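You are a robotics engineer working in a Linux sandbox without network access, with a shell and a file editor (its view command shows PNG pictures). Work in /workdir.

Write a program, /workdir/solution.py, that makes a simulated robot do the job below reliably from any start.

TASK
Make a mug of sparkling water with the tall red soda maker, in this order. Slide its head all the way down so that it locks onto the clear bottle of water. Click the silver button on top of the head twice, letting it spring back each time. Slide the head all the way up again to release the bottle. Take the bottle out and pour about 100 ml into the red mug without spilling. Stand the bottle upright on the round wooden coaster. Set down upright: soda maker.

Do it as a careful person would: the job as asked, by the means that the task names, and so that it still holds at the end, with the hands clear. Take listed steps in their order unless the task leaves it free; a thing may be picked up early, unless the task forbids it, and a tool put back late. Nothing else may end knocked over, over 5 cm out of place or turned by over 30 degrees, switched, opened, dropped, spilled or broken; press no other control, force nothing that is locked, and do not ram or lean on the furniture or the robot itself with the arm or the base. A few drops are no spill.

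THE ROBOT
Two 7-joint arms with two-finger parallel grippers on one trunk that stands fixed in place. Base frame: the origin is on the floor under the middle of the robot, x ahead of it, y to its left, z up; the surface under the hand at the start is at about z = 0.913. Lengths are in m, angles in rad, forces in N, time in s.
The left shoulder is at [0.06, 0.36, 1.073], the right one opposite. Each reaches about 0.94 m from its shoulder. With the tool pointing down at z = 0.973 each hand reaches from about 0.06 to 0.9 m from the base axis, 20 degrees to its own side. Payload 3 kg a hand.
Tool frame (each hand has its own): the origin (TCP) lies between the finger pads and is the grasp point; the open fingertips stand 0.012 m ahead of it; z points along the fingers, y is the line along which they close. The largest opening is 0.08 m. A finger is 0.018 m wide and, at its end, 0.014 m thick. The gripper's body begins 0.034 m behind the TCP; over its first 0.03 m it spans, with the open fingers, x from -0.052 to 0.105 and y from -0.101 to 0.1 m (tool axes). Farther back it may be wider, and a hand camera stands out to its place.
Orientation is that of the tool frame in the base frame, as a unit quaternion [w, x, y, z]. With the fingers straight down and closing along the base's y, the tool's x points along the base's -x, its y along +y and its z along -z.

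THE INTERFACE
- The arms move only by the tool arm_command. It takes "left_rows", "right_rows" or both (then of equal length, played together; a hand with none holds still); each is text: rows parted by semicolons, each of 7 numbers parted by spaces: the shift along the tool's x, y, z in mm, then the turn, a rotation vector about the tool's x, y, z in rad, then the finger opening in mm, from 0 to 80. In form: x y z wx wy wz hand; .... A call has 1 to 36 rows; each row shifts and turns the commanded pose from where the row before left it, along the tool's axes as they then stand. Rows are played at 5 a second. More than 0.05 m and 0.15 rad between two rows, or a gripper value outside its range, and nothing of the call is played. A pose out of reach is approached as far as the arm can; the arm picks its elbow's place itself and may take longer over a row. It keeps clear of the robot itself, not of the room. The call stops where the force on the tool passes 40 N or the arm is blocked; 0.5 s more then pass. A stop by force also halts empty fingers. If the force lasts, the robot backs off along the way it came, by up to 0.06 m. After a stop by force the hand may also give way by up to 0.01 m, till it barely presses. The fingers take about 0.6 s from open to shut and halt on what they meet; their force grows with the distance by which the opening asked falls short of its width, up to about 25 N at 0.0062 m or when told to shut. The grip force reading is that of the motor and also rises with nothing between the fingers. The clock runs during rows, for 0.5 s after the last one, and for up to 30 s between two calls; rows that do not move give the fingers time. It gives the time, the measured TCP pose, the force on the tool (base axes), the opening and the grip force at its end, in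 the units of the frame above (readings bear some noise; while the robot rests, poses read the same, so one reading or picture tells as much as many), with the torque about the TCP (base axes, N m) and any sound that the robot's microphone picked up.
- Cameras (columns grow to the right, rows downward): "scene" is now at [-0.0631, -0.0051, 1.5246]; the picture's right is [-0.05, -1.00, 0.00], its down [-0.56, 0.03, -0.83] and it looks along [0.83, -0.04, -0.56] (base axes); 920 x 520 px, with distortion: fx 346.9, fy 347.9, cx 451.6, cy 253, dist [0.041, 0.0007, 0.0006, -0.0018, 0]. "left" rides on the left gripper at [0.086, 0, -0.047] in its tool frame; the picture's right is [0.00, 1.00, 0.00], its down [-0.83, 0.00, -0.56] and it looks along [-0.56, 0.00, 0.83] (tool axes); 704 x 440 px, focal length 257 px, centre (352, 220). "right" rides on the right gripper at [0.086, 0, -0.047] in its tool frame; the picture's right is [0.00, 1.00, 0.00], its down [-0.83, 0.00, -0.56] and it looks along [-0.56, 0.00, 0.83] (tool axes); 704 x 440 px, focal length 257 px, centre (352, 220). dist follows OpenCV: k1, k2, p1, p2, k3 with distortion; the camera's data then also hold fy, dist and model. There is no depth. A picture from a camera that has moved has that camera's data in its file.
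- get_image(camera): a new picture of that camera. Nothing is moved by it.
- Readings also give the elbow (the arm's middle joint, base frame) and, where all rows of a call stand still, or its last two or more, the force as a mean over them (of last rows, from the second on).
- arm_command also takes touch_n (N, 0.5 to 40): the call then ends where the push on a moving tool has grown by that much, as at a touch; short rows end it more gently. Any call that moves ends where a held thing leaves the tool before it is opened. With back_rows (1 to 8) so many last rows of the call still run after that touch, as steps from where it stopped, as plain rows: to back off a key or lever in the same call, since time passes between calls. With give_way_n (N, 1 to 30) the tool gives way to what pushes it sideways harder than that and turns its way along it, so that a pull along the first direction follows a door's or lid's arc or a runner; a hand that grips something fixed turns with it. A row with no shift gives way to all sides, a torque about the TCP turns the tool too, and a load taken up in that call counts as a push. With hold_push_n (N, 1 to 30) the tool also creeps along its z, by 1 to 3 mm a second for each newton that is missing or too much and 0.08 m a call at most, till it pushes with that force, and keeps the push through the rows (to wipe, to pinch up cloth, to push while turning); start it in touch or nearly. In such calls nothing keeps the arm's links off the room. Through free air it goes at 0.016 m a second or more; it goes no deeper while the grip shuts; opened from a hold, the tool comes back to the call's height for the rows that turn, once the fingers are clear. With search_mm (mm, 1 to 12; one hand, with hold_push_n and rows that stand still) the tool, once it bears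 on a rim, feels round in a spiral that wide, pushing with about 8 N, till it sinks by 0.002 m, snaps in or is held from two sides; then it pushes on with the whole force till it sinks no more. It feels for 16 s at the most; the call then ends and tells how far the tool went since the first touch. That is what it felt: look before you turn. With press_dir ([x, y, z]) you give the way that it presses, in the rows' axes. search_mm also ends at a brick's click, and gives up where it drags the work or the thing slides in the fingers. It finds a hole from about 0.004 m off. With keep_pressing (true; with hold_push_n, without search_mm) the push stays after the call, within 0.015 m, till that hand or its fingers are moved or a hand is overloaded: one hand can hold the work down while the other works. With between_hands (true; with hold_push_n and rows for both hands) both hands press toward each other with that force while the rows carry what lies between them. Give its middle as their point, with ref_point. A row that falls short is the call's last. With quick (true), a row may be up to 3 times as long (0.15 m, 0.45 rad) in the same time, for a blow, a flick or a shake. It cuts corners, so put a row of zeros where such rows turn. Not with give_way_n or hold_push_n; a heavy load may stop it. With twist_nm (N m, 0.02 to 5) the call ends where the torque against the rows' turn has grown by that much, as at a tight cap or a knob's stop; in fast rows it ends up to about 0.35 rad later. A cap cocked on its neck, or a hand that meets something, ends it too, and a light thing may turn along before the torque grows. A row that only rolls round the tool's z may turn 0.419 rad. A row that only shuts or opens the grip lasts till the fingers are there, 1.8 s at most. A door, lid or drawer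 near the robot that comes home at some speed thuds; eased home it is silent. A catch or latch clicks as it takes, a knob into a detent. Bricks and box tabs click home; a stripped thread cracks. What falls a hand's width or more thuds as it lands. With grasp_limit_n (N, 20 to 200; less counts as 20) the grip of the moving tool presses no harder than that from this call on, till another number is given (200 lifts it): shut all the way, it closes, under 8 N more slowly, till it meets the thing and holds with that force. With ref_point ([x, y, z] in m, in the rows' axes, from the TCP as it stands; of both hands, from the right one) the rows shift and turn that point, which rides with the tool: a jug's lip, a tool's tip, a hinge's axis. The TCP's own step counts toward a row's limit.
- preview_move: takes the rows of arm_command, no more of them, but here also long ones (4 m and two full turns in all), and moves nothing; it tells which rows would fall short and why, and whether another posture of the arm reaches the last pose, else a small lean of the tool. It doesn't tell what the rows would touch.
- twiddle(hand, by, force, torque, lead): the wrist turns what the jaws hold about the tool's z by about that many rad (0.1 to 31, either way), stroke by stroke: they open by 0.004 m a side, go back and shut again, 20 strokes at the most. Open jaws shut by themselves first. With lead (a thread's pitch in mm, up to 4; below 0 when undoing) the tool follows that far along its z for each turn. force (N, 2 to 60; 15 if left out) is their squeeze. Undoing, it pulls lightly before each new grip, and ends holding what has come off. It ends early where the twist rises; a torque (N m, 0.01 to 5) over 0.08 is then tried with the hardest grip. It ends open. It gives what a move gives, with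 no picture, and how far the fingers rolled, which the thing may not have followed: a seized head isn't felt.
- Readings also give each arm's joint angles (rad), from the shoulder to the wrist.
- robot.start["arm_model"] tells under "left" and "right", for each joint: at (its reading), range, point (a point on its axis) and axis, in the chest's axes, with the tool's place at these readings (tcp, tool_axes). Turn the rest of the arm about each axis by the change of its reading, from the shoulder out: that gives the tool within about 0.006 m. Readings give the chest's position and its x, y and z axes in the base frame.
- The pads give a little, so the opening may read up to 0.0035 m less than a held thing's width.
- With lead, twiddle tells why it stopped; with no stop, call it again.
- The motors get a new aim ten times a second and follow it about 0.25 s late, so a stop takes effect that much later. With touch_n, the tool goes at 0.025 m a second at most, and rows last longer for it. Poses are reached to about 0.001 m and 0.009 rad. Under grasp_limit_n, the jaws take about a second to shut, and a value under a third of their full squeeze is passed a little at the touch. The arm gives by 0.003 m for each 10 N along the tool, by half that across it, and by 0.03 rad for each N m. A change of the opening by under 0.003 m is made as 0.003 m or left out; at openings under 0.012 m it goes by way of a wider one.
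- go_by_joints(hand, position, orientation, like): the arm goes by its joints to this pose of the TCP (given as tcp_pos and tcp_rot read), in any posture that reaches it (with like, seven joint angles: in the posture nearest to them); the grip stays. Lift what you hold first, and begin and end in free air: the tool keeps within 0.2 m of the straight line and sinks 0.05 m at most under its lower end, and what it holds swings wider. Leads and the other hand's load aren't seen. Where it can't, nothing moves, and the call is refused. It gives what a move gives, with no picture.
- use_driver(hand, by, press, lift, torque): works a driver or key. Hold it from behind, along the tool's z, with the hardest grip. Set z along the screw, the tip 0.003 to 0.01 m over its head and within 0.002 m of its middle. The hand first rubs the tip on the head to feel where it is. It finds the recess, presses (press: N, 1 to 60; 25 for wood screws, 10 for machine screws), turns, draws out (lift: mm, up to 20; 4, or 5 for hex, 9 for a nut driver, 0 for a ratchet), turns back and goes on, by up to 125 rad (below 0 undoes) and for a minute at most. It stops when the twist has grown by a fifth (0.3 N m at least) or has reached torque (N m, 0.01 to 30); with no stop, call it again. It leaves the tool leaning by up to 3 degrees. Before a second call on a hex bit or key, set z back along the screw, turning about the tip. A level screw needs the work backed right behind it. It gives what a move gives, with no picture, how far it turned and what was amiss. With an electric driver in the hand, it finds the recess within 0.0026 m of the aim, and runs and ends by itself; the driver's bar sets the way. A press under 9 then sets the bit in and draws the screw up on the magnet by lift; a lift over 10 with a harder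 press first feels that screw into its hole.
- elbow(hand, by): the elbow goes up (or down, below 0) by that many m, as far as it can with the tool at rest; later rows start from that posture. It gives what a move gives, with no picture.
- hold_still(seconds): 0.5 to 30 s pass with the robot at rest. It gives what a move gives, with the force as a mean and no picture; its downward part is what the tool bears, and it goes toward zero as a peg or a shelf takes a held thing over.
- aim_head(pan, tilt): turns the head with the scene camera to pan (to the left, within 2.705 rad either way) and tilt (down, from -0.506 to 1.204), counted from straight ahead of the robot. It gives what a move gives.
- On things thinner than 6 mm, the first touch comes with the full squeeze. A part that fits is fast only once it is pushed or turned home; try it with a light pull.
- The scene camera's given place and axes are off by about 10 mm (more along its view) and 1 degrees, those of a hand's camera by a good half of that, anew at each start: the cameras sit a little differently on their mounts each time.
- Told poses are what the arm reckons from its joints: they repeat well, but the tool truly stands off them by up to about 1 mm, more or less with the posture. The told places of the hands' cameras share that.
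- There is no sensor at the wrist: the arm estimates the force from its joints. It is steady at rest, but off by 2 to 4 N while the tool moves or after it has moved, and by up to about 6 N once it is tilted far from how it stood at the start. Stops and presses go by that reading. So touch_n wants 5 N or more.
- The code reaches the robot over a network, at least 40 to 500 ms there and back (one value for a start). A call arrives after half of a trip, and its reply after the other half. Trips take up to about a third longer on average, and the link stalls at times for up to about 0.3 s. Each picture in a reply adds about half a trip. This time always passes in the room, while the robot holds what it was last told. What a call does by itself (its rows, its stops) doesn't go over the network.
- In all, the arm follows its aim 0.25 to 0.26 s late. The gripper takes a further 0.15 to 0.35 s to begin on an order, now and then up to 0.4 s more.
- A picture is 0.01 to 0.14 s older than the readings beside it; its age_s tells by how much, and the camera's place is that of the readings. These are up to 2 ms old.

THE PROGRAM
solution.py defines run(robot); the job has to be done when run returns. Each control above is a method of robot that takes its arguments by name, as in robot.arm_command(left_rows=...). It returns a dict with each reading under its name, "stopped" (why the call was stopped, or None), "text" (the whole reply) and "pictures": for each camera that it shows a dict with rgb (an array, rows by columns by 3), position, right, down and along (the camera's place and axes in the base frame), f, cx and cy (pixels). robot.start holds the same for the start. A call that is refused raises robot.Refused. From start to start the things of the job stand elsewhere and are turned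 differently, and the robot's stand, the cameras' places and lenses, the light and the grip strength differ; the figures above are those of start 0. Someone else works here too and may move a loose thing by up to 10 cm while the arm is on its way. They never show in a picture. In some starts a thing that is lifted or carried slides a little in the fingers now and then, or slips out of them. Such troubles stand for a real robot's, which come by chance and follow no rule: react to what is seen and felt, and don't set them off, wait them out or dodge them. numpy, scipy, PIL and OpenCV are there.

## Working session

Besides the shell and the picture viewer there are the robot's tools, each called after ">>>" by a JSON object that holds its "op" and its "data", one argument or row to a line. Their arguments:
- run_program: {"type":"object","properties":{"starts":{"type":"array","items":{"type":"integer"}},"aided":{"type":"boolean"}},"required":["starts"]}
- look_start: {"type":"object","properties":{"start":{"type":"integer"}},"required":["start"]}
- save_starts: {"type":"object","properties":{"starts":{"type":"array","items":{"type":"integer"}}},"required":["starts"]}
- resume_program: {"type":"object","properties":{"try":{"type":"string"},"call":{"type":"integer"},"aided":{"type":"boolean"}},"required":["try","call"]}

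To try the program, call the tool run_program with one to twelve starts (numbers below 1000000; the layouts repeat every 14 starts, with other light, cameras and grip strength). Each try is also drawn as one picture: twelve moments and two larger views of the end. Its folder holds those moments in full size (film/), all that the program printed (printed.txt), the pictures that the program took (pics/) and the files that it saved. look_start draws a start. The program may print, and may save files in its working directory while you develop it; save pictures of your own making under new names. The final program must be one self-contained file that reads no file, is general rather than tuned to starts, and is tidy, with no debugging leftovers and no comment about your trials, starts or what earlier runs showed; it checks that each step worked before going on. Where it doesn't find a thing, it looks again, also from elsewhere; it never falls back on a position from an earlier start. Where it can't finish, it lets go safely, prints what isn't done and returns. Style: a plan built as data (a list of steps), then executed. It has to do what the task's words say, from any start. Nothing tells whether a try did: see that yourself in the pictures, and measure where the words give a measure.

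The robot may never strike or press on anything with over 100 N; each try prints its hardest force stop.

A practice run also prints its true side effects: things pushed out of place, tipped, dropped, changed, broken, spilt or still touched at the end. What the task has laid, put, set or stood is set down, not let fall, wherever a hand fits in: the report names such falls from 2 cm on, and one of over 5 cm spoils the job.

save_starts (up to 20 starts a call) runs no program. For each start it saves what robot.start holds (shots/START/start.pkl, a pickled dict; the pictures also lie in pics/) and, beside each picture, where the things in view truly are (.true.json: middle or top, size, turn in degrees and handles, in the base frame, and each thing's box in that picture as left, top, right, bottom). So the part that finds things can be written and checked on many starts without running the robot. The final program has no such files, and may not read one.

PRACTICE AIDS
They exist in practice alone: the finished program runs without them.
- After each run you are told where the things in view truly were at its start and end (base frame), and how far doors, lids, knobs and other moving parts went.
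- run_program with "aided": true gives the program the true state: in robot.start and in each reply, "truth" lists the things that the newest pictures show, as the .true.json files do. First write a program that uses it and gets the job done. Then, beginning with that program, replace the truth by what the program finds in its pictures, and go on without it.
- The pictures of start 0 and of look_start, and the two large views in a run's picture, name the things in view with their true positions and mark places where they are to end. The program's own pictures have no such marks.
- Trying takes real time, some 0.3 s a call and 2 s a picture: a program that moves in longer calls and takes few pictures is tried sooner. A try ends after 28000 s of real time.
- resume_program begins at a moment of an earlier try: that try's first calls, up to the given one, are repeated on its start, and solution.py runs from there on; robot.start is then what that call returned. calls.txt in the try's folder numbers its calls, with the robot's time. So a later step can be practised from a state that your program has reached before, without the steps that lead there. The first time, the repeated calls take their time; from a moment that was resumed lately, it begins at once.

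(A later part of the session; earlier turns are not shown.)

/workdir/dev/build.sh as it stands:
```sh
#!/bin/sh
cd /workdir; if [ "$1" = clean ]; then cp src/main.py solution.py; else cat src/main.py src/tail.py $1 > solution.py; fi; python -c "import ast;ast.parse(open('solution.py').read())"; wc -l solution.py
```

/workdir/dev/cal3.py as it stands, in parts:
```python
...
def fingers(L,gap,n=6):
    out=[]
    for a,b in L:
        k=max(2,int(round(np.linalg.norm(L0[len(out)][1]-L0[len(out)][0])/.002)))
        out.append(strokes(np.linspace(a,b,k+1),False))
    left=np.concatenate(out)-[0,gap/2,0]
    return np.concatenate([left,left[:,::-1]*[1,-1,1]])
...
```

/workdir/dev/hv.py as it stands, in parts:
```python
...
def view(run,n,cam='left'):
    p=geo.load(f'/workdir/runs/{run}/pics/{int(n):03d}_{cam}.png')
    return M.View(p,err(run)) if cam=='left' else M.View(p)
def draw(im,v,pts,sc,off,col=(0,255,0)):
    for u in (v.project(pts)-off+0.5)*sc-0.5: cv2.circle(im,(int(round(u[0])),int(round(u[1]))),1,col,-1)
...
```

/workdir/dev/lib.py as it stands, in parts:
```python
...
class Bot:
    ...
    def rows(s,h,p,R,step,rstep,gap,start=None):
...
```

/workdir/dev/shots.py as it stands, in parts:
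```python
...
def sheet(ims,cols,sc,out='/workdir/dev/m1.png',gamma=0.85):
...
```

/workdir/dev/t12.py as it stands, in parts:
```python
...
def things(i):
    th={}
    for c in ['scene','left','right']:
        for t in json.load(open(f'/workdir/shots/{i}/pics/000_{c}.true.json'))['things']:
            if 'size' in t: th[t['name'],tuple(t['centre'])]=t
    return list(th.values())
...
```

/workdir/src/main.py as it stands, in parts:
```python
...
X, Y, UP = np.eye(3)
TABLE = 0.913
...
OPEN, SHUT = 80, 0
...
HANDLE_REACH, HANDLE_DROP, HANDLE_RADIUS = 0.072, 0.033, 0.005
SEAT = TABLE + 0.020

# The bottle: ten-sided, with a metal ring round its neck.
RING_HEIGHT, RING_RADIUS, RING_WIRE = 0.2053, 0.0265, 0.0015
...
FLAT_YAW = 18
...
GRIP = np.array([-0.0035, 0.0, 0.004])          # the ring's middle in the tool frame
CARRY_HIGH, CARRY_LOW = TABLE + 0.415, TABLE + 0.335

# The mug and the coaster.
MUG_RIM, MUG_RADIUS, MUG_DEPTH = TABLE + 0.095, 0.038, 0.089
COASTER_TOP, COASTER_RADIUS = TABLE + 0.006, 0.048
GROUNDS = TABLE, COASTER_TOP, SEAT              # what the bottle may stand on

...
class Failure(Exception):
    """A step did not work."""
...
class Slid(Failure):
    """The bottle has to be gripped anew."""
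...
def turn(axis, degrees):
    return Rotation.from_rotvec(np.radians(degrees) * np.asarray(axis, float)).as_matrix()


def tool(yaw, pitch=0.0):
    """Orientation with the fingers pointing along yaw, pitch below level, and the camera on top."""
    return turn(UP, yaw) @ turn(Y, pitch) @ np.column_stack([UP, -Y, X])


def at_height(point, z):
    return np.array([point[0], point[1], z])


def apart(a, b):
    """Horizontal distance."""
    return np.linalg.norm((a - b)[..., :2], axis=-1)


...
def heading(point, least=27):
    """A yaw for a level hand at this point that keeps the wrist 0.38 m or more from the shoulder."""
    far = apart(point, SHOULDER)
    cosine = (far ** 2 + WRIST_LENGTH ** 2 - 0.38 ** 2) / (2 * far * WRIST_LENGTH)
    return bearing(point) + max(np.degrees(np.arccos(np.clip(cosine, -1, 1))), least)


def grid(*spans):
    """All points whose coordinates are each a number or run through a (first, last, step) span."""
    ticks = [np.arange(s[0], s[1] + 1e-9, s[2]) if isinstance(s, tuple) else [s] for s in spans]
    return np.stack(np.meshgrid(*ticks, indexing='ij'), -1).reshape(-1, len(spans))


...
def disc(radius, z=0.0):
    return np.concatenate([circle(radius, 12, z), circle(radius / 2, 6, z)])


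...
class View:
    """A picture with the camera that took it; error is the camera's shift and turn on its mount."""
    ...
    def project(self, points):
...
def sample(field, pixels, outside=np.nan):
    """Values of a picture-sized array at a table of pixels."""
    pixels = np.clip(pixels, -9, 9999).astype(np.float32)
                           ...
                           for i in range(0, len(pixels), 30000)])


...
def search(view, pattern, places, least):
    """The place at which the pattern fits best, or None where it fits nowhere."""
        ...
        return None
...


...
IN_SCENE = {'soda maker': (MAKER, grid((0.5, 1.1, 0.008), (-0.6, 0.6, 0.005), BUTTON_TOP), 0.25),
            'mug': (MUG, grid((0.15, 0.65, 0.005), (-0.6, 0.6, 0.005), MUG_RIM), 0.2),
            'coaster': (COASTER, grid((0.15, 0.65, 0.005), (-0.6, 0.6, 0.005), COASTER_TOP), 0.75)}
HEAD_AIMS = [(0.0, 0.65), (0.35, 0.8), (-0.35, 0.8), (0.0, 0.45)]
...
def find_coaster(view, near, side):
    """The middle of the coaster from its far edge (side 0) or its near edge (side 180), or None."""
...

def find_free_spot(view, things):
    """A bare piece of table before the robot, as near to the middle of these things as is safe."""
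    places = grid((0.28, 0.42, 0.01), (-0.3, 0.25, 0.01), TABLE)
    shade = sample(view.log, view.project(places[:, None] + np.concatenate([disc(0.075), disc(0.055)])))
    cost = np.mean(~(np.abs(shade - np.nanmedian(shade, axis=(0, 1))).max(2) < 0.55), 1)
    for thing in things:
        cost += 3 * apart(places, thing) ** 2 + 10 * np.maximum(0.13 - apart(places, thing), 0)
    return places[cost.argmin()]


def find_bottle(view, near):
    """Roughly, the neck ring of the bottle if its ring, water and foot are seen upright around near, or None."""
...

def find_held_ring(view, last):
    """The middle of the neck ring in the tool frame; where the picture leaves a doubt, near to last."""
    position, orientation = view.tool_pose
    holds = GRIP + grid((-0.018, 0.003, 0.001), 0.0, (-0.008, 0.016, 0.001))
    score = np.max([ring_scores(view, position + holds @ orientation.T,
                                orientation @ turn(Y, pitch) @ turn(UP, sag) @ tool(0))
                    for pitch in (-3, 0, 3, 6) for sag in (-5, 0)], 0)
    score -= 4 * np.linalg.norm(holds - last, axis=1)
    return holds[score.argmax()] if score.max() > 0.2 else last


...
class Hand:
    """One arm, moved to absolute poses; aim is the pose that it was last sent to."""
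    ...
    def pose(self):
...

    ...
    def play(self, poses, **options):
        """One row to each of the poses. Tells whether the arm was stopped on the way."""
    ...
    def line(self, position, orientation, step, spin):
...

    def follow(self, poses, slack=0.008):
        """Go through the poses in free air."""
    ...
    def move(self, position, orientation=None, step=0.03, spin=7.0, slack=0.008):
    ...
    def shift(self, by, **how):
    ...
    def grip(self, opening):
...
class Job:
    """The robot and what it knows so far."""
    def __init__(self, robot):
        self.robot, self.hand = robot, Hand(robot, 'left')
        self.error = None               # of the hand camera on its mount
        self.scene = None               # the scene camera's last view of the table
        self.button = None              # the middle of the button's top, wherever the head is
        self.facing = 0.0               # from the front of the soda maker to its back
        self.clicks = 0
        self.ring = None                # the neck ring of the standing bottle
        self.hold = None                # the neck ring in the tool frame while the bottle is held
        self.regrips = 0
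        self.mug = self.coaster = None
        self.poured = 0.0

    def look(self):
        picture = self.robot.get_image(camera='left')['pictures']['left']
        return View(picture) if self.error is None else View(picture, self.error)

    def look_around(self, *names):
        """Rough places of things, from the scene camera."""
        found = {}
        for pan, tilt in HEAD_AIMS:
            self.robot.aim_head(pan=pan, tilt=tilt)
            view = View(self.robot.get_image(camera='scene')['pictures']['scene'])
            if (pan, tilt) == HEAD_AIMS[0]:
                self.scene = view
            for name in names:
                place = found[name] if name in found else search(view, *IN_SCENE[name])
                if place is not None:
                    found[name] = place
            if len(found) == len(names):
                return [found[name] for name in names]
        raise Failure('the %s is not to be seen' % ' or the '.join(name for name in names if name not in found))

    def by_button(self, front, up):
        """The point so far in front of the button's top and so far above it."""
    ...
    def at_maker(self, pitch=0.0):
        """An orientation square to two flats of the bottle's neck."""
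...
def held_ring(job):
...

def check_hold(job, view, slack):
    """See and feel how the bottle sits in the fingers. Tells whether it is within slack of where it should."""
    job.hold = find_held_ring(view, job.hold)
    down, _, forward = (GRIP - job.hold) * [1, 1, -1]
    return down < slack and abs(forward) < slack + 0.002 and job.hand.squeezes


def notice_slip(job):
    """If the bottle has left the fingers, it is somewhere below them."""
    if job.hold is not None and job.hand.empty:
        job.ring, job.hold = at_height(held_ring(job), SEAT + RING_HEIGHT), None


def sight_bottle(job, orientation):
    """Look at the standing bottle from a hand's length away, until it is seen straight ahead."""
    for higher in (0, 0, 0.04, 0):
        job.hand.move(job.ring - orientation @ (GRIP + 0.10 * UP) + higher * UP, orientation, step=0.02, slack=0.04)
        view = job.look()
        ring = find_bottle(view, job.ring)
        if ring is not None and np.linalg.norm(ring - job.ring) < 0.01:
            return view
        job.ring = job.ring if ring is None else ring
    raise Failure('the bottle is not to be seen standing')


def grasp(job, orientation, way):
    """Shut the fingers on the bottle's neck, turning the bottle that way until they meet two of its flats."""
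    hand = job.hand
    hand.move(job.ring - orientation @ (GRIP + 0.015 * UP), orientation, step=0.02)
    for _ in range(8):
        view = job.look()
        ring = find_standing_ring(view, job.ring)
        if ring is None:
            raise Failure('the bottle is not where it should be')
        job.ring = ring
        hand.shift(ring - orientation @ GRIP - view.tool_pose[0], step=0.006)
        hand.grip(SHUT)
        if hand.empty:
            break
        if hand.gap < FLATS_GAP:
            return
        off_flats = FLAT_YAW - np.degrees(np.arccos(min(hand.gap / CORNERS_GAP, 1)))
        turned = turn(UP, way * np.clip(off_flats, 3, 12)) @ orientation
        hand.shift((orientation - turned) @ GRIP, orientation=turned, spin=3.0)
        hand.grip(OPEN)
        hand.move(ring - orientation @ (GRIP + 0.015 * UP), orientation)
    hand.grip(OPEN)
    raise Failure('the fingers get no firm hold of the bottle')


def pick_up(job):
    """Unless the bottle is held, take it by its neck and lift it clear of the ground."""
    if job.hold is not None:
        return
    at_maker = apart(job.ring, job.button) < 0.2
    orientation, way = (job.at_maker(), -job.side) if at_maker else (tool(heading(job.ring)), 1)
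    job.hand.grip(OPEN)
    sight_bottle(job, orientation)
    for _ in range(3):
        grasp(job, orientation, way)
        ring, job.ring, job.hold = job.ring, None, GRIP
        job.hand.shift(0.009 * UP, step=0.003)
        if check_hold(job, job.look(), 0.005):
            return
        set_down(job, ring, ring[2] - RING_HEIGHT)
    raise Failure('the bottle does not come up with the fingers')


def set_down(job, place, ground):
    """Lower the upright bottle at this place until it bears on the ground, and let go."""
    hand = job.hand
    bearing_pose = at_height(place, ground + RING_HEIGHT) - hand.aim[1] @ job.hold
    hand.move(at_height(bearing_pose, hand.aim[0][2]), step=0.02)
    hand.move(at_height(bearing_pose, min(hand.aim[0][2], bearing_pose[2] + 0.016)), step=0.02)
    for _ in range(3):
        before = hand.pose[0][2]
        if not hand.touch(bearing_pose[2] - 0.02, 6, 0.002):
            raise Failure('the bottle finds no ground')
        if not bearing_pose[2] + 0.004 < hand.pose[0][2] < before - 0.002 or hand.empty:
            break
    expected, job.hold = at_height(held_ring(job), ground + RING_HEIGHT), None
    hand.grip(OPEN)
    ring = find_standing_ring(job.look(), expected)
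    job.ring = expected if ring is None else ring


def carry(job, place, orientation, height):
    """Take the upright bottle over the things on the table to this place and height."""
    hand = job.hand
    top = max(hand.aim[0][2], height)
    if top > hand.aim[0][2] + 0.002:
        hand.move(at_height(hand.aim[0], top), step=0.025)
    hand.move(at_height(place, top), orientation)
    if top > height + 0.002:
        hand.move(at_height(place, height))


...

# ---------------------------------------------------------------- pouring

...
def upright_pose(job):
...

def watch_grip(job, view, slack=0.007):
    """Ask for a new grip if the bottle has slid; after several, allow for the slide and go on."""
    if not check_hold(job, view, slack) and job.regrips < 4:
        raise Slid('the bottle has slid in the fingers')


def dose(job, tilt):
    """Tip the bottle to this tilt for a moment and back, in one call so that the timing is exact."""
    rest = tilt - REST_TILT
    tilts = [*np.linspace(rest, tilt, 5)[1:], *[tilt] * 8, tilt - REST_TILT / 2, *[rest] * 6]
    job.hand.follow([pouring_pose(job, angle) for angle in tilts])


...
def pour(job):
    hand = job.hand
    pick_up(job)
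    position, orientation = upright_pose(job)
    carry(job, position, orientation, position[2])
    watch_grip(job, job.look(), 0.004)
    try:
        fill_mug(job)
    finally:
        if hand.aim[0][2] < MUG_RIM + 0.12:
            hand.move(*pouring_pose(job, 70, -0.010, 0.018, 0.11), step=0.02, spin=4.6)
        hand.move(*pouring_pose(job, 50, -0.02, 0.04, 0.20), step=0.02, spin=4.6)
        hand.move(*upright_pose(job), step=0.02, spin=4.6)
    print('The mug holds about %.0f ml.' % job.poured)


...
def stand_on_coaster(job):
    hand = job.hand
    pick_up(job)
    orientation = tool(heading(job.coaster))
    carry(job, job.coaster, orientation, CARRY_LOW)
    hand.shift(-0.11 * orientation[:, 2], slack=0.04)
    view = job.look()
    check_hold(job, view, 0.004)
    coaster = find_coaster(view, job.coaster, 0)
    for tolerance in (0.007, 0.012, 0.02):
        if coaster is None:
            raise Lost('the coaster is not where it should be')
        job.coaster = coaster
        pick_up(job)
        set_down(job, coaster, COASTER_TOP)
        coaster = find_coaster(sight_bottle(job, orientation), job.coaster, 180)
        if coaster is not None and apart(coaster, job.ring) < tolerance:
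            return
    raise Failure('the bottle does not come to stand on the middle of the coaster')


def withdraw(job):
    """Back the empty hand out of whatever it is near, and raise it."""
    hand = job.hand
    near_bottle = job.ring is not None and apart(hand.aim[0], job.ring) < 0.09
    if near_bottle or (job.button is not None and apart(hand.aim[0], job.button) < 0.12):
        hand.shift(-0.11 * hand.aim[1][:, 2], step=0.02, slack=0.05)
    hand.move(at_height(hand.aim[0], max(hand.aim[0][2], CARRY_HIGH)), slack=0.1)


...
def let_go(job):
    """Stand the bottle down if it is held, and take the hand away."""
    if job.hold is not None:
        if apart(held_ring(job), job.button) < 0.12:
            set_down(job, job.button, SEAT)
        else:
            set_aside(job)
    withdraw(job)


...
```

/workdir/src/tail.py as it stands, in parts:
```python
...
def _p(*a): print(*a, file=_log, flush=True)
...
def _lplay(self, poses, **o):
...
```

```bash
cd /workdir; cat dev/h_slip.py; sed -n 1,60p dev/hv.py; cat dev/shots.py; ls runs/027_start40 runs/027_start40/pics | head -60
```

```text
def run(robot):
    job = Job(robot); job.hand.opening = SHUT; job.hold = GRIP
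    if job.hand.pose[0][1] < -0.05: job.error, job.button = np.array(E29), np.array([0.7785, -0.0697, BUTTON_TOP])
    else: job.error, job.button = np.array(E32), np.array([0.8305, -0.0203, BUTTON_TOP])
    notice_slip(job); find_maker_again(job, None)
    for step in PLAN[5:]:
        if not attempt(job, step): print('failed', step.goal); let_go(job); return
E29 = [-0.0016, -0.0016, 0.0023, 0.001, -0.0063, 0.0053]
E32 = [-0.0005, 0.006, -0.0071, 0.0105, 0.001, -0.0061]
import sys,re,numpy as np,cv2
sys.path.insert(0,'/workdir/src'); sys.path.insert(0,'/workdir/dev')
import main as M, geo
from shots import sheet
def err(run):
    for l in open(f'/workdir/runs/{run}/log.txt'):
        if 'camera_error [' in l: return np.array(eval(l[l.index('['):l.index(']')+1]))
def view(run,n,cam='left'):
    p=geo.load(f'/workdir/runs/{run}/pics/{int(n):03d}_{cam}.png')
    return M.View(p,err(run)) if cam=='left' else M.View(p)
def draw(im,v,pts,sc,off,col=(0,255,0)):
    for u in (v.project(pts)-off+0.5)*sc-0.5: cv2.circle(im,(int(round(u[0])),int(round(u[1]))),1,col,-1)
if __name__=='__main__':
    run=sys.argv[1]; ims=[]
    for n in sys.argv[2:]:
        v=view(run,n); h=M.find_held_ring(v); pos,R=v.tool_pose
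        off=np.array([252,250]); im=cv2.resize(v.rgb[250:440,252:452].astype(np.uint8),None,fx=2.2,fy=2.2,interpolation=cv2.INTER_CUBIC)
        if h is not None: draw(im,v,pos+R@h+M.circle(M.RING_RADIUS,24)@(R@M.tool(0)).T,2.2,off)
        ims.append((f'{n} {h}',im))
    sheet(ims,3,1)
import pickle,cv2,numpy as np,glob,sys
def load(run):
    S=pickle.load(open(glob.glob(f'/workdir/runs/{run}*/shots.pkl')[0],'rb'))
    for s in S.values(): s['pic']['rgb']=cv2.imdecode(s['pic']['rgb'],1)
    return S
def sheet(ims,cols,sc,out='/workdir/dev/m1.png',gamma=0.85):
    o=[]
    H=max(i.shape[0] for n,i in ims); W=max(i.shape[1] for n,i in ims)
    for n,i in ims:
        if i.ndim==2: i=np.dstack([i]*3)
        i=(255*(np.clip(i[:,:,::-1],0,255)/255)**gamma).astype(np.uint8)
        i=cv2.copyMakeBorder(i,0,H-i.shape[0],0,W-i.shape[1],cv2.BORDER_CONSTANT)
        i=cv2.resize(i,None,fx=sc,fy=sc,interpolation=cv2.INTER_CUBIC if sc>1 else cv2.INTER_AREA); cv2.putText(i,str(n),(3,12),0,0.45,(0,255,255)); o.append(i)
    while len(o)%cols: o.append(o[0]*0)
    cv2.imwrite(out,np.vstack([np.hstack(o[i:i+cols]) for i in range(0,len(o),cols)]))
if __name__=='__main__':
    S=load(sys.argv[1]); sheet([(n,S[n]['pic']['rgb']) for n in sys.argv[4:]],int(sys.argv[2]),float(sys.argv[3]))
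runs/027_start40:
calls.txt
film
film.png
log.txt
pics
printed.txt
solution.py

runs/027_start40/pics:
000_left.json
000_left.png
000_right.json
000_right.png
000_scene.json
000_scene.png
008_scene.json
008_scene.png
013_left.json
013_left.png
017_left.json
017_left.png
018_left.json
018_left.png
021_left.json
021_left.png
028_left.json
028_left.png
036_left.json
036_left.png
044_left.json
044_left.png
054_left.json
054_left.png
060_left.json
060_left.png
062_left.json
062_left.png
067_left.json
067_left.png
073_scene.json
073_scene.png
078_left.json
078_left.png
080_left.json
080_left.png
083_left.json
083_left.png
085_left.json
085_left.png
089_left.json
089_left.png
091_left.json
091_left.png
094_left.json
094_left.png
096_left.json
096_left.png
100_left.json
100_left.png
```

```bash
cd /workdir; cat > dev/v1.py <<'E'
import sys; sys.path.insert(0,'/workdir/dev')
from hv import *
ims=[]
for run,n in (('027_start40',8),('027_start45',8)):
    v=view(run,n,'scene')
    ax={'027_start40':(0.78,-0.17),'027_start45':(0.78,0.23)}[run]
    c=v.project(np.array([ax[0]-0.2,ax[1],0.97])).astype(int)
    off=np.array([c[0]-130,c[1]-120]); sc=2.4
    im=cv2.resize(v.rgb[off[1]:off[1]+240,off[0]:off[0]+260].astype(np.uint8),None,fx=sc,fy=sc,interpolation=cv2.INTER_CUBIC)
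    for s in (-0.039,0.039):
        draw(im,v,np.array([[ax[0]-f,ax[1]+s,0.913] for f in np.arange(0,0.36,0.02)]),sc,off)
    ims.append((run,im))
sheet(ims,2,1,gamma=0.7)
E
python dev/v1.py; python - <<'E'
import sys; sys.path.insert(0,'/workdir/dev')
from hv import *
ims=[(n,view('027_start40',n).rgb.astype(np.uint8)) for n in (60,62)]
sheet(ims,2,0.9,out='/workdir/dev/m2.png',gamma=0.7)
E
```

```text
(no output)
```

View /workdir/dev/m1.png

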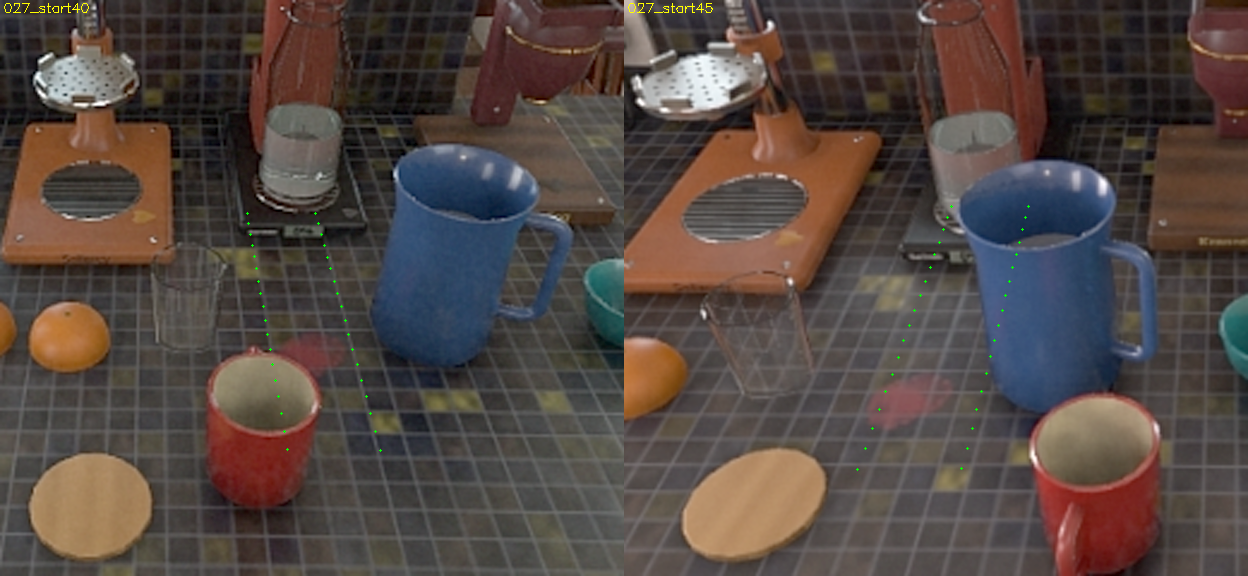

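View /workdir/dev/m2.png

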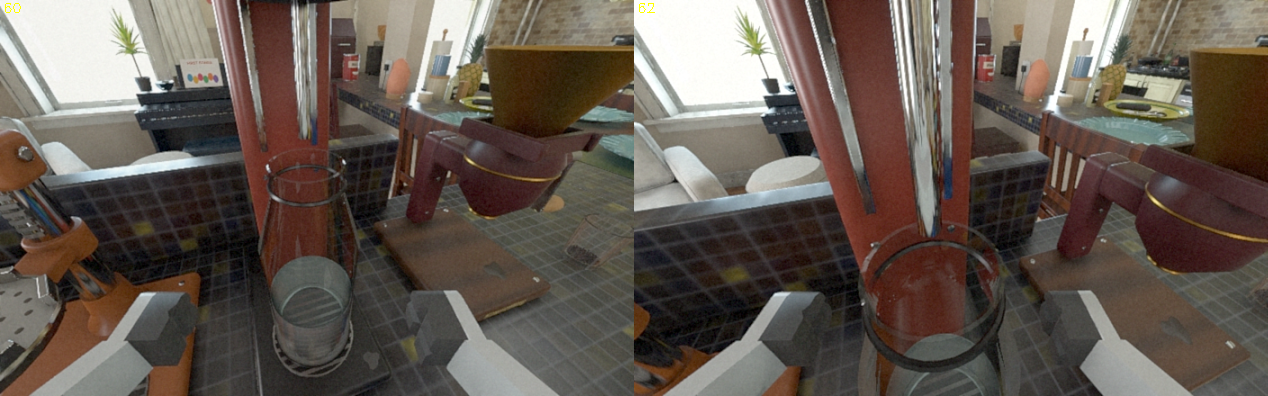

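```bash
cd /workdir; cp src/main.py dev/main_v3.py; grep -h find_facing runs/027*/log.txt runs/020*/log.txt | awk '{print $2}' | tr '\n' ' '; python - <<'E'
p='/workdir/src/main.py'; s=open(p).read()
def rep(a,b,n=1):
    global s
    assert s.count(a)==n,(a,s.count(a)); s=s.replace(a,b)
rep("""SEAT = TABLE + 0.020
""","""SEAT = TABLE + 0.020
CROWDED = 0.32                  # this near to it, only the strip straight out from its front is free
""")
rep("""CARRY_HIGH, CARRY_LOW = TABLE + 0.415, TABLE + 0.335
""","""OVER_TABLE, OVER_MUG, OVER_ALL = TABLE + 0.238, TABLE + 0.335, TABLE + 0.415    # heights of the carrying hand
""")
rep("""COASTER_TOP, COASTER_RADIUS = TABLE + 0.006, 0.048
""","""MUG_BERTH = 0.15                                # the bottle passes the mug and its handle at this distance
COASTER_TOP, COASTER_RADIUS = TABLE + 0.006, 0.048
""")
rep('''def find_free_spot(view, things):
    """A bare piece of table before the robot, as near to the middle of these things as is safe."""
    places = grid((0.28, 0.42, 0.01), (-0.3, 0.25, 0.01), TABLE)
    shade = sample(view.log, view.project(places[:, None] + np.concatenate([disc(0.075), disc(0.055)])))
    cost = np.mean(~(np.abs(shade - np.nanmedian(shade, axis=(0, 1))).max(2) < 0.55), 1)
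    for thing in things:
        cost += 3 * apart(places, thing) ** 2 + 10 * np.maximum(0.13 - apart(places, thing), 0)
    return places[cost.argmin()]
''','''def find_free_spot(view, near, mug, coaster):
    """A bare piece of table before the robot, as close to near as the mug and the coaster allow."""
    places = grid((0.28, 0.42, 0.01), (-0.3, 0.25, 0.01), TABLE)
    shade = sample(view.log, view.project(places[:, None] + np.concatenate([disc(0.075), disc(0.055)])))
    covered = np.mean(~(np.abs(shade - np.nanmedian(shade, axis=(0, 1))).max(2) < 0.55), 1)
    tight = np.maximum(MUG_BERTH + 0.01 - apart(places, mug), 0) + np.maximum(0.12 - apart(places, coaster), 0)
    return places[np.argmin(covered + 20 * tight + 5 * apart(places, near) ** 2)]
''')
rep('''def find_held_ring(view, last):
    """The middle''','''def find_held_ring(view, last, slope):
    """The middle''')
rep("orientation @ turn(Y, pitch) @ turn(UP, sag) @ tool(0))","orientation @ turn(Y, pitch) @ turn(UP, sag) @ tool(0, slope).T)")
rep("""        self.regrips = 0
""","""        self.slope = 0                  # the pitch of the hand that holds the bottle upright
        self.regrips = 0
""")
rep("""        picture = self.robot.get_image(camera='left')['pictures']['left']
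        return View(picture) if self.error is None else View(picture, self.error)
""","""        self.hand.reply = self.robot.get_image(camera='left')
        picture = self.hand.reply['pictures']['left']
        return View(picture) if self.error is None else View(picture, self.error)

    def look_from_head(self, pan, tilt):
        self.robot.aim_head(pan=pan, tilt=tilt)
        return View(self.robot.get_image(camera='scene')['pictures']['scene'])
""")
rep("""        for pan, tilt in HEAD_AIMS:
            self.robot.aim_head(pan=pan, tilt=tilt)
            view = View(self.robot.get_image(camera='scene')['pictures']['scene'])
            if (pan, tilt) == HEAD_AIMS[0]:
""","""        for aim in HEAD_AIMS:
            view = self.look_from_head(*aim)
            if aim == HEAD_AIMS[0]:
""")
a=s.index("def check_hold("); b=s.index("def grasp(")
s=s[:a]+'''def check_hold(job, view, slack):
    """See and feel how the bottle sits in the fingers. Tells whether it is within slack of where it should."""
    job.hold = find_held_ring(view, job.hold, job.slope)
    down, _, forward = (GRIP - job.hold) * [1, 1, -1]
    return down < slack and abs(forward) < slack + 0.002 and job.hand.squeezes


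def watch_grip(job, view, slack=0.007):
    """Ask for a new grip if the bottle has slid; after several, allow for the slide and go on."""
    if not check_hold(job, view, slack) and (job.regrips < 4 or job.hand.empty):
        raise Slid('the bottle has slid in the fingers')


def notice_slip(job):
    """If the fingers come to rest with nothing between them, the bottle is somewhere below."""
    if job.hold is not None and not job.hand.squeezes:
        job.hand.play([job.hand.aim] * 5)
        if job.hand.empty:
            job.ring, job.hold, job.slope = at_height(held_ring(job), SEAT + RING_HEIGHT), None, 0


def approach(job):
    """Yaw and pitch of the hand for taking the standing bottle; a sloping hand keeps the wrist above other things."""
    far = apart(job.ring, job.button)
    if far < 0.08:
        return job.facing + job.side * FLAT_YAW, 0
    return heading(job.ring), 25 if far < CROWDED else 0


def sight_bottle(job):
    """Look at the standing bottle from a hand's length away, until it is seen straight ahead."""
    for higher in (0, 0, 0.04, 0):
        orientation = tool(*approach(job))
        job.hand.move(job.ring - orientation @ (GRIP + 0.10 * UP) + higher * UP, orientation, step=0.02, slack=0.04)
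        view = job.look()
        ring = find_bottle(view, job.ring)
        if ring is not None and np.linalg.norm(ring - job.ring) < 0.01:
            return view
        job.ring = job.ring if ring is None else ring
    raise Failure('the bottle is not to be seen standing')


'''+s[b:]
a=s.index("def pick_up("); b=s.index("def set_down(")
s=s[:a]+'''def lift(job):
    """Take the standing bottle by its neck and lift it clear of the ground."""
    job.hand.grip(OPEN)
    sight_bottle(job)
    yaw, slope = approach(job)
    for _ in range(3):
        grasp(job, tool(yaw, slope), -job.side if apart(job.ring, job.button) < 0.08 else 1)
        ring, job.ring, job.hold, job.slope = job.ring, None, GRIP, slope
        job.hand.shift(0.009 * UP, step=0.003)
        if check_hold(job, job.look(), 0.005):
            return
        set_down(job, ring, ring[2] - RING_HEIGHT)
    raise Failure('the bottle does not come up with the fingers')


def pick_up(job):
    """Get the bottle into a level hand, if need be by way of a free spot."""
    if job.hold is None:
        lift(job)
    if job.slope:
        set_aside(job)
        lift(job)


'''+s[b:]
rep("""    expected, job.hold = at_height(held_ring(job), ground + RING_HEIGHT), None
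""","""    expected, job.hold, job.slope = at_height(held_ring(job), ground + RING_HEIGHT), None, 0
""")
a=s.index("def carry("); b=s.index("# ---------------------------------------------------------------- pouring")
s=s[:a]+'''def way_out(job):
    """The place at which the hand is clear of the things that stand round the soda maker."""
    here = job.hand.aim[0]
    return job.by_button(CROWDED + 0.03, 0) if apart(here, job.button) < CROWDED else here


def carry_low(job, place):
    """Take the bottle toward this place just above the table, where a slip does no harm, as far as the mug allows.

    Tells whether it got there.
    """
    hand = job.hand
    if hand.aim[0][2] > OVER_TABLE + 0.01:
        return False
    mug = search(job.look_from_head(*HEAD_AIMS[0]), *IN_SCENE['mug'])
    job.mug = job.mug if mug is None else mug
    for goal in (way_out(job), place):
        path = np.linspace(at_height(hand.aim[0], OVER_TABLE), at_height(goal, OVER_TABLE), 41)
        blocked = apart(path, job.mug) < min(MUG_BERTH, apart(path[0], job.mug) - 0.001)
        end = path[blocked.argmax() - 1] if blocked.any() else path[-1]
        if apart(end, path[0]) > 0.01:
            hand.follow(hand.line(path[0], hand.aim[1], 0.02, 7.0))
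            hand.move(end, tool(heading(end), job.slope), step=0.02)
        if blocked.any():
            return False
    return True


def carry_high(job, place, orientation, height):
    """Take the hand over the things on the table to this place and height."""
    hand = job.hand
    top = max(hand.aim[0][2], height, OVER_ALL if apart(hand.aim[0], job.button) < CROWDED else OVER_MUG)
    if top > hand.aim[0][2] + 0.002:
        hand.move(at_height(hand.aim[0], top), step=0.025)
    hand.move(at_height(place, top), orientation)
    if top > height + 0.002:
        hand.move(at_height(place, height))


def set_aside(job):
    spot = find_free_spot(job.scene, way_out(job), job.mug, job.coaster)
    if not carry_low(job, spot):
        carry_high(job, spot, tool(heading(spot), job.slope), OVER_MUG)
    set_down(job, spot, TABLE)


def survey(job):
    """From in front of the soda maker, where the hand hides nothing, find the mug and the coaster."""
    carry_high(job, job.by_button(0.14, 0), job.at_maker(), OVER_ALL)
    job.mug, job.coaster = job.look_around('mug', 'coaster')


def take_bottle(job):
    hand = job.hand
    if job.hold is None:
        survey(job)
        job.ring = at_height(job.button, SEAT + RING_HEIGHT) if job.ring is None else job.ring
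        hand.opening = OPEN
        hand.move(job.by_button(0.14, -0.10), job.at_maker())
    pick_up(job)
    if apart(hand.aim[0], job.button) < 0.13:
        hand.move(at_height(job.by_button(0.14, 0), hand.aim[0][2]), step=0.015)
    if not hand.squeezes:
        raise Failure('the fingers do not hold the bottle')


'''+s[b:]
a=s.index('def watch_grip(job, view, slack=0.007):\n    """Ask for a new grip if the bottle has slid; after several, allow for the slide and go on."""\n    if not check_hold(job, view, slack) and job.regrips < 4'); b=s.index("def dose(")
s=s[:a]+s[b:]
rep("""    position, orientation = upright_pose(job)
    carry(job, position, orientation, position[2])
    watch_grip(job, job.look(), 0.004)
""","""    carry_low(job, upright_pose(job)[0])
    watch_grip(job, job.look(), 0.004)
    position, orientation = upright_pose(job)
    carry_high(job, position, orientation, position[2])
    watch_grip(job, job.look(), 0.004)
""")
rep("""    carry(job, job.coaster, orientation, CARRY_LOW)
""","""    carry_low(job, job.coaster)
    carry_high(job, job.coaster, orientation, OVER_MUG)
""")
rep("find_coaster(sight_bottle(job, orientation), job.coaster, 180)","find_coaster(sight_bottle(job), job.coaster, 180)")
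rep("max(hand.aim[0][2], CARRY_HIGH)","max(hand.aim[0][2], OVER_ALL)")
rep("if apart(held_ring(job), job.button) < 0.12:","if apart(held_ring(job), job.button) < 0.08:")
open(p,'w').write(s)
E
python -m pyflakes src/main.py; grep -n "CARRY_\|carry(" src/main.py
```

```text
-0.25 0.25 0.0 -0.25 0.25 0.0 0.25 0.25 0.25 0.0 0.0 0.0 -0.25 -1.5 0.0 0.0 -0.5 0.0 -0.5 0.25 0.25 0.0 0.25 0.0 0.5 0.0 0.0 -1.25 -0.25 -0.5 
python3.13: No module named pyflakes
```

```bash
cd /workdir; python - <<'E'
p='/workdir/src/main.py'; s=open(p).read()
def rep(a,b,n=1):
    global s
    assert s.count(a)==n,(a,s.count(a)); s=s.replace(a,b)
rep("""    job.mug = job.mug if mug is None else mug
    for goal in (way_out(job), place):
        path = np.linspace(at_height(hand.aim[0], OVER_TABLE), at_height(goal, OVER_TABLE), 41)
""","""    job.mug = job.mug if mug is None else mug
    if hand.aim[0][2] < OVER_TABLE - 0.005:
        hand.move(at_height(hand.aim[0], OVER_TABLE))
    for goal in (way_out(job), place):
        path = np.linspace(hand.aim[0], at_height(goal, OVER_TABLE), 41)
""")
rep("""            hand.follow(hand.line(path[0], hand.aim[1], 0.02, 7.0))
""","")
open(p,'w').write(s)
E
cat > dev/h_drop.py <<'E'

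# ---- practice only: open the fingers on the way, to exercise the recovery
_MUGS = {0:(.342,-.189),1:(.295,-.211),2:(.246,-.196),3:(.392,.078),4:(.34,-.337),5:(.303,-.231),6:(.387,-.292),7:(.272,-.131),8:(.261,-.131),9:(.423,-.115),10:(.316,-.279),11:(.302,-.307),12:(.418,-.091),13:(.423,-.173)}
_AX = {0:(.78,-.17),1:(.78,-.07),2:(.78,.03),3:(.78,.23),4:(.83,-.02),5:(.78,-.07),6:(.78,-.17),7:(.78,-.07),8:(.78,.03),9:(.78,-.17),10:(.83,-.02),11:(.78,-.17),12:(.78,-.17),13:(.83,.08)}
_F = {1:0.11, 5:0.11, 3:0.20, 12:0.16, 9:0.16, 2:0.27, 4:0.40, 10:0.40, 8:0.085, 13:0.14, 0:0.07, 6:0.22, 7:0.3, 11:0.1}
_jinit = Job.__init__
def _init(self, robot): _jinit(self, robot); _J.append(self)
Job.__init__ = _init
_done = []
def _dplay(self, poses, **o):
    job = _J[0] if _J else None
    if job and not _done and job.hold is not None and self.side == 'left':
        k = min(_MUGS, key=lambda k: np.hypot(*(job.mug[:2] - _MUGS[k])) + np.hypot(*(job.button[:2] - _AX[k])))
        far = [apart(p, job.button) for p, _ in poses]
        if far[-1] > _F[k]:
            i = next(i for i, f in enumerate(far) if f > _F[k]); _done.append(1); rows = []
            poses = (list(poses) + [poses[-1]] * 4)[:i + 4]
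            for n, (position, orientation) in enumerate(poses):
                shift = self.aim[1].T @ (position - self.aim[0]) * 1000
                spin = Rotation.from_matrix(self.aim[1].T @ orientation).as_rotvec()
                rows.append(' '.join('%.5f' % v for v in (*shift, *spin, 0 if n < i else 56))); self.aim = position, orientation
            self.robot.arm_command(left_rows='; '.join(rows))
            self.reply = dict(self.robot.arm_command(left_rows='0 0 0 0 0 0 0'), stopped='test drop at %s' % _F[k])
            self.aim = self.pose; _p('TEST DROP', k, _F[k], np.round(self.pose[0], 3), self.gap)
            return True
    return _lplay(self, poses, **o)
Hand.play = _dplay
E
dev/build.sh dev/h_drop.py
```

```text
1101 solution.py
```

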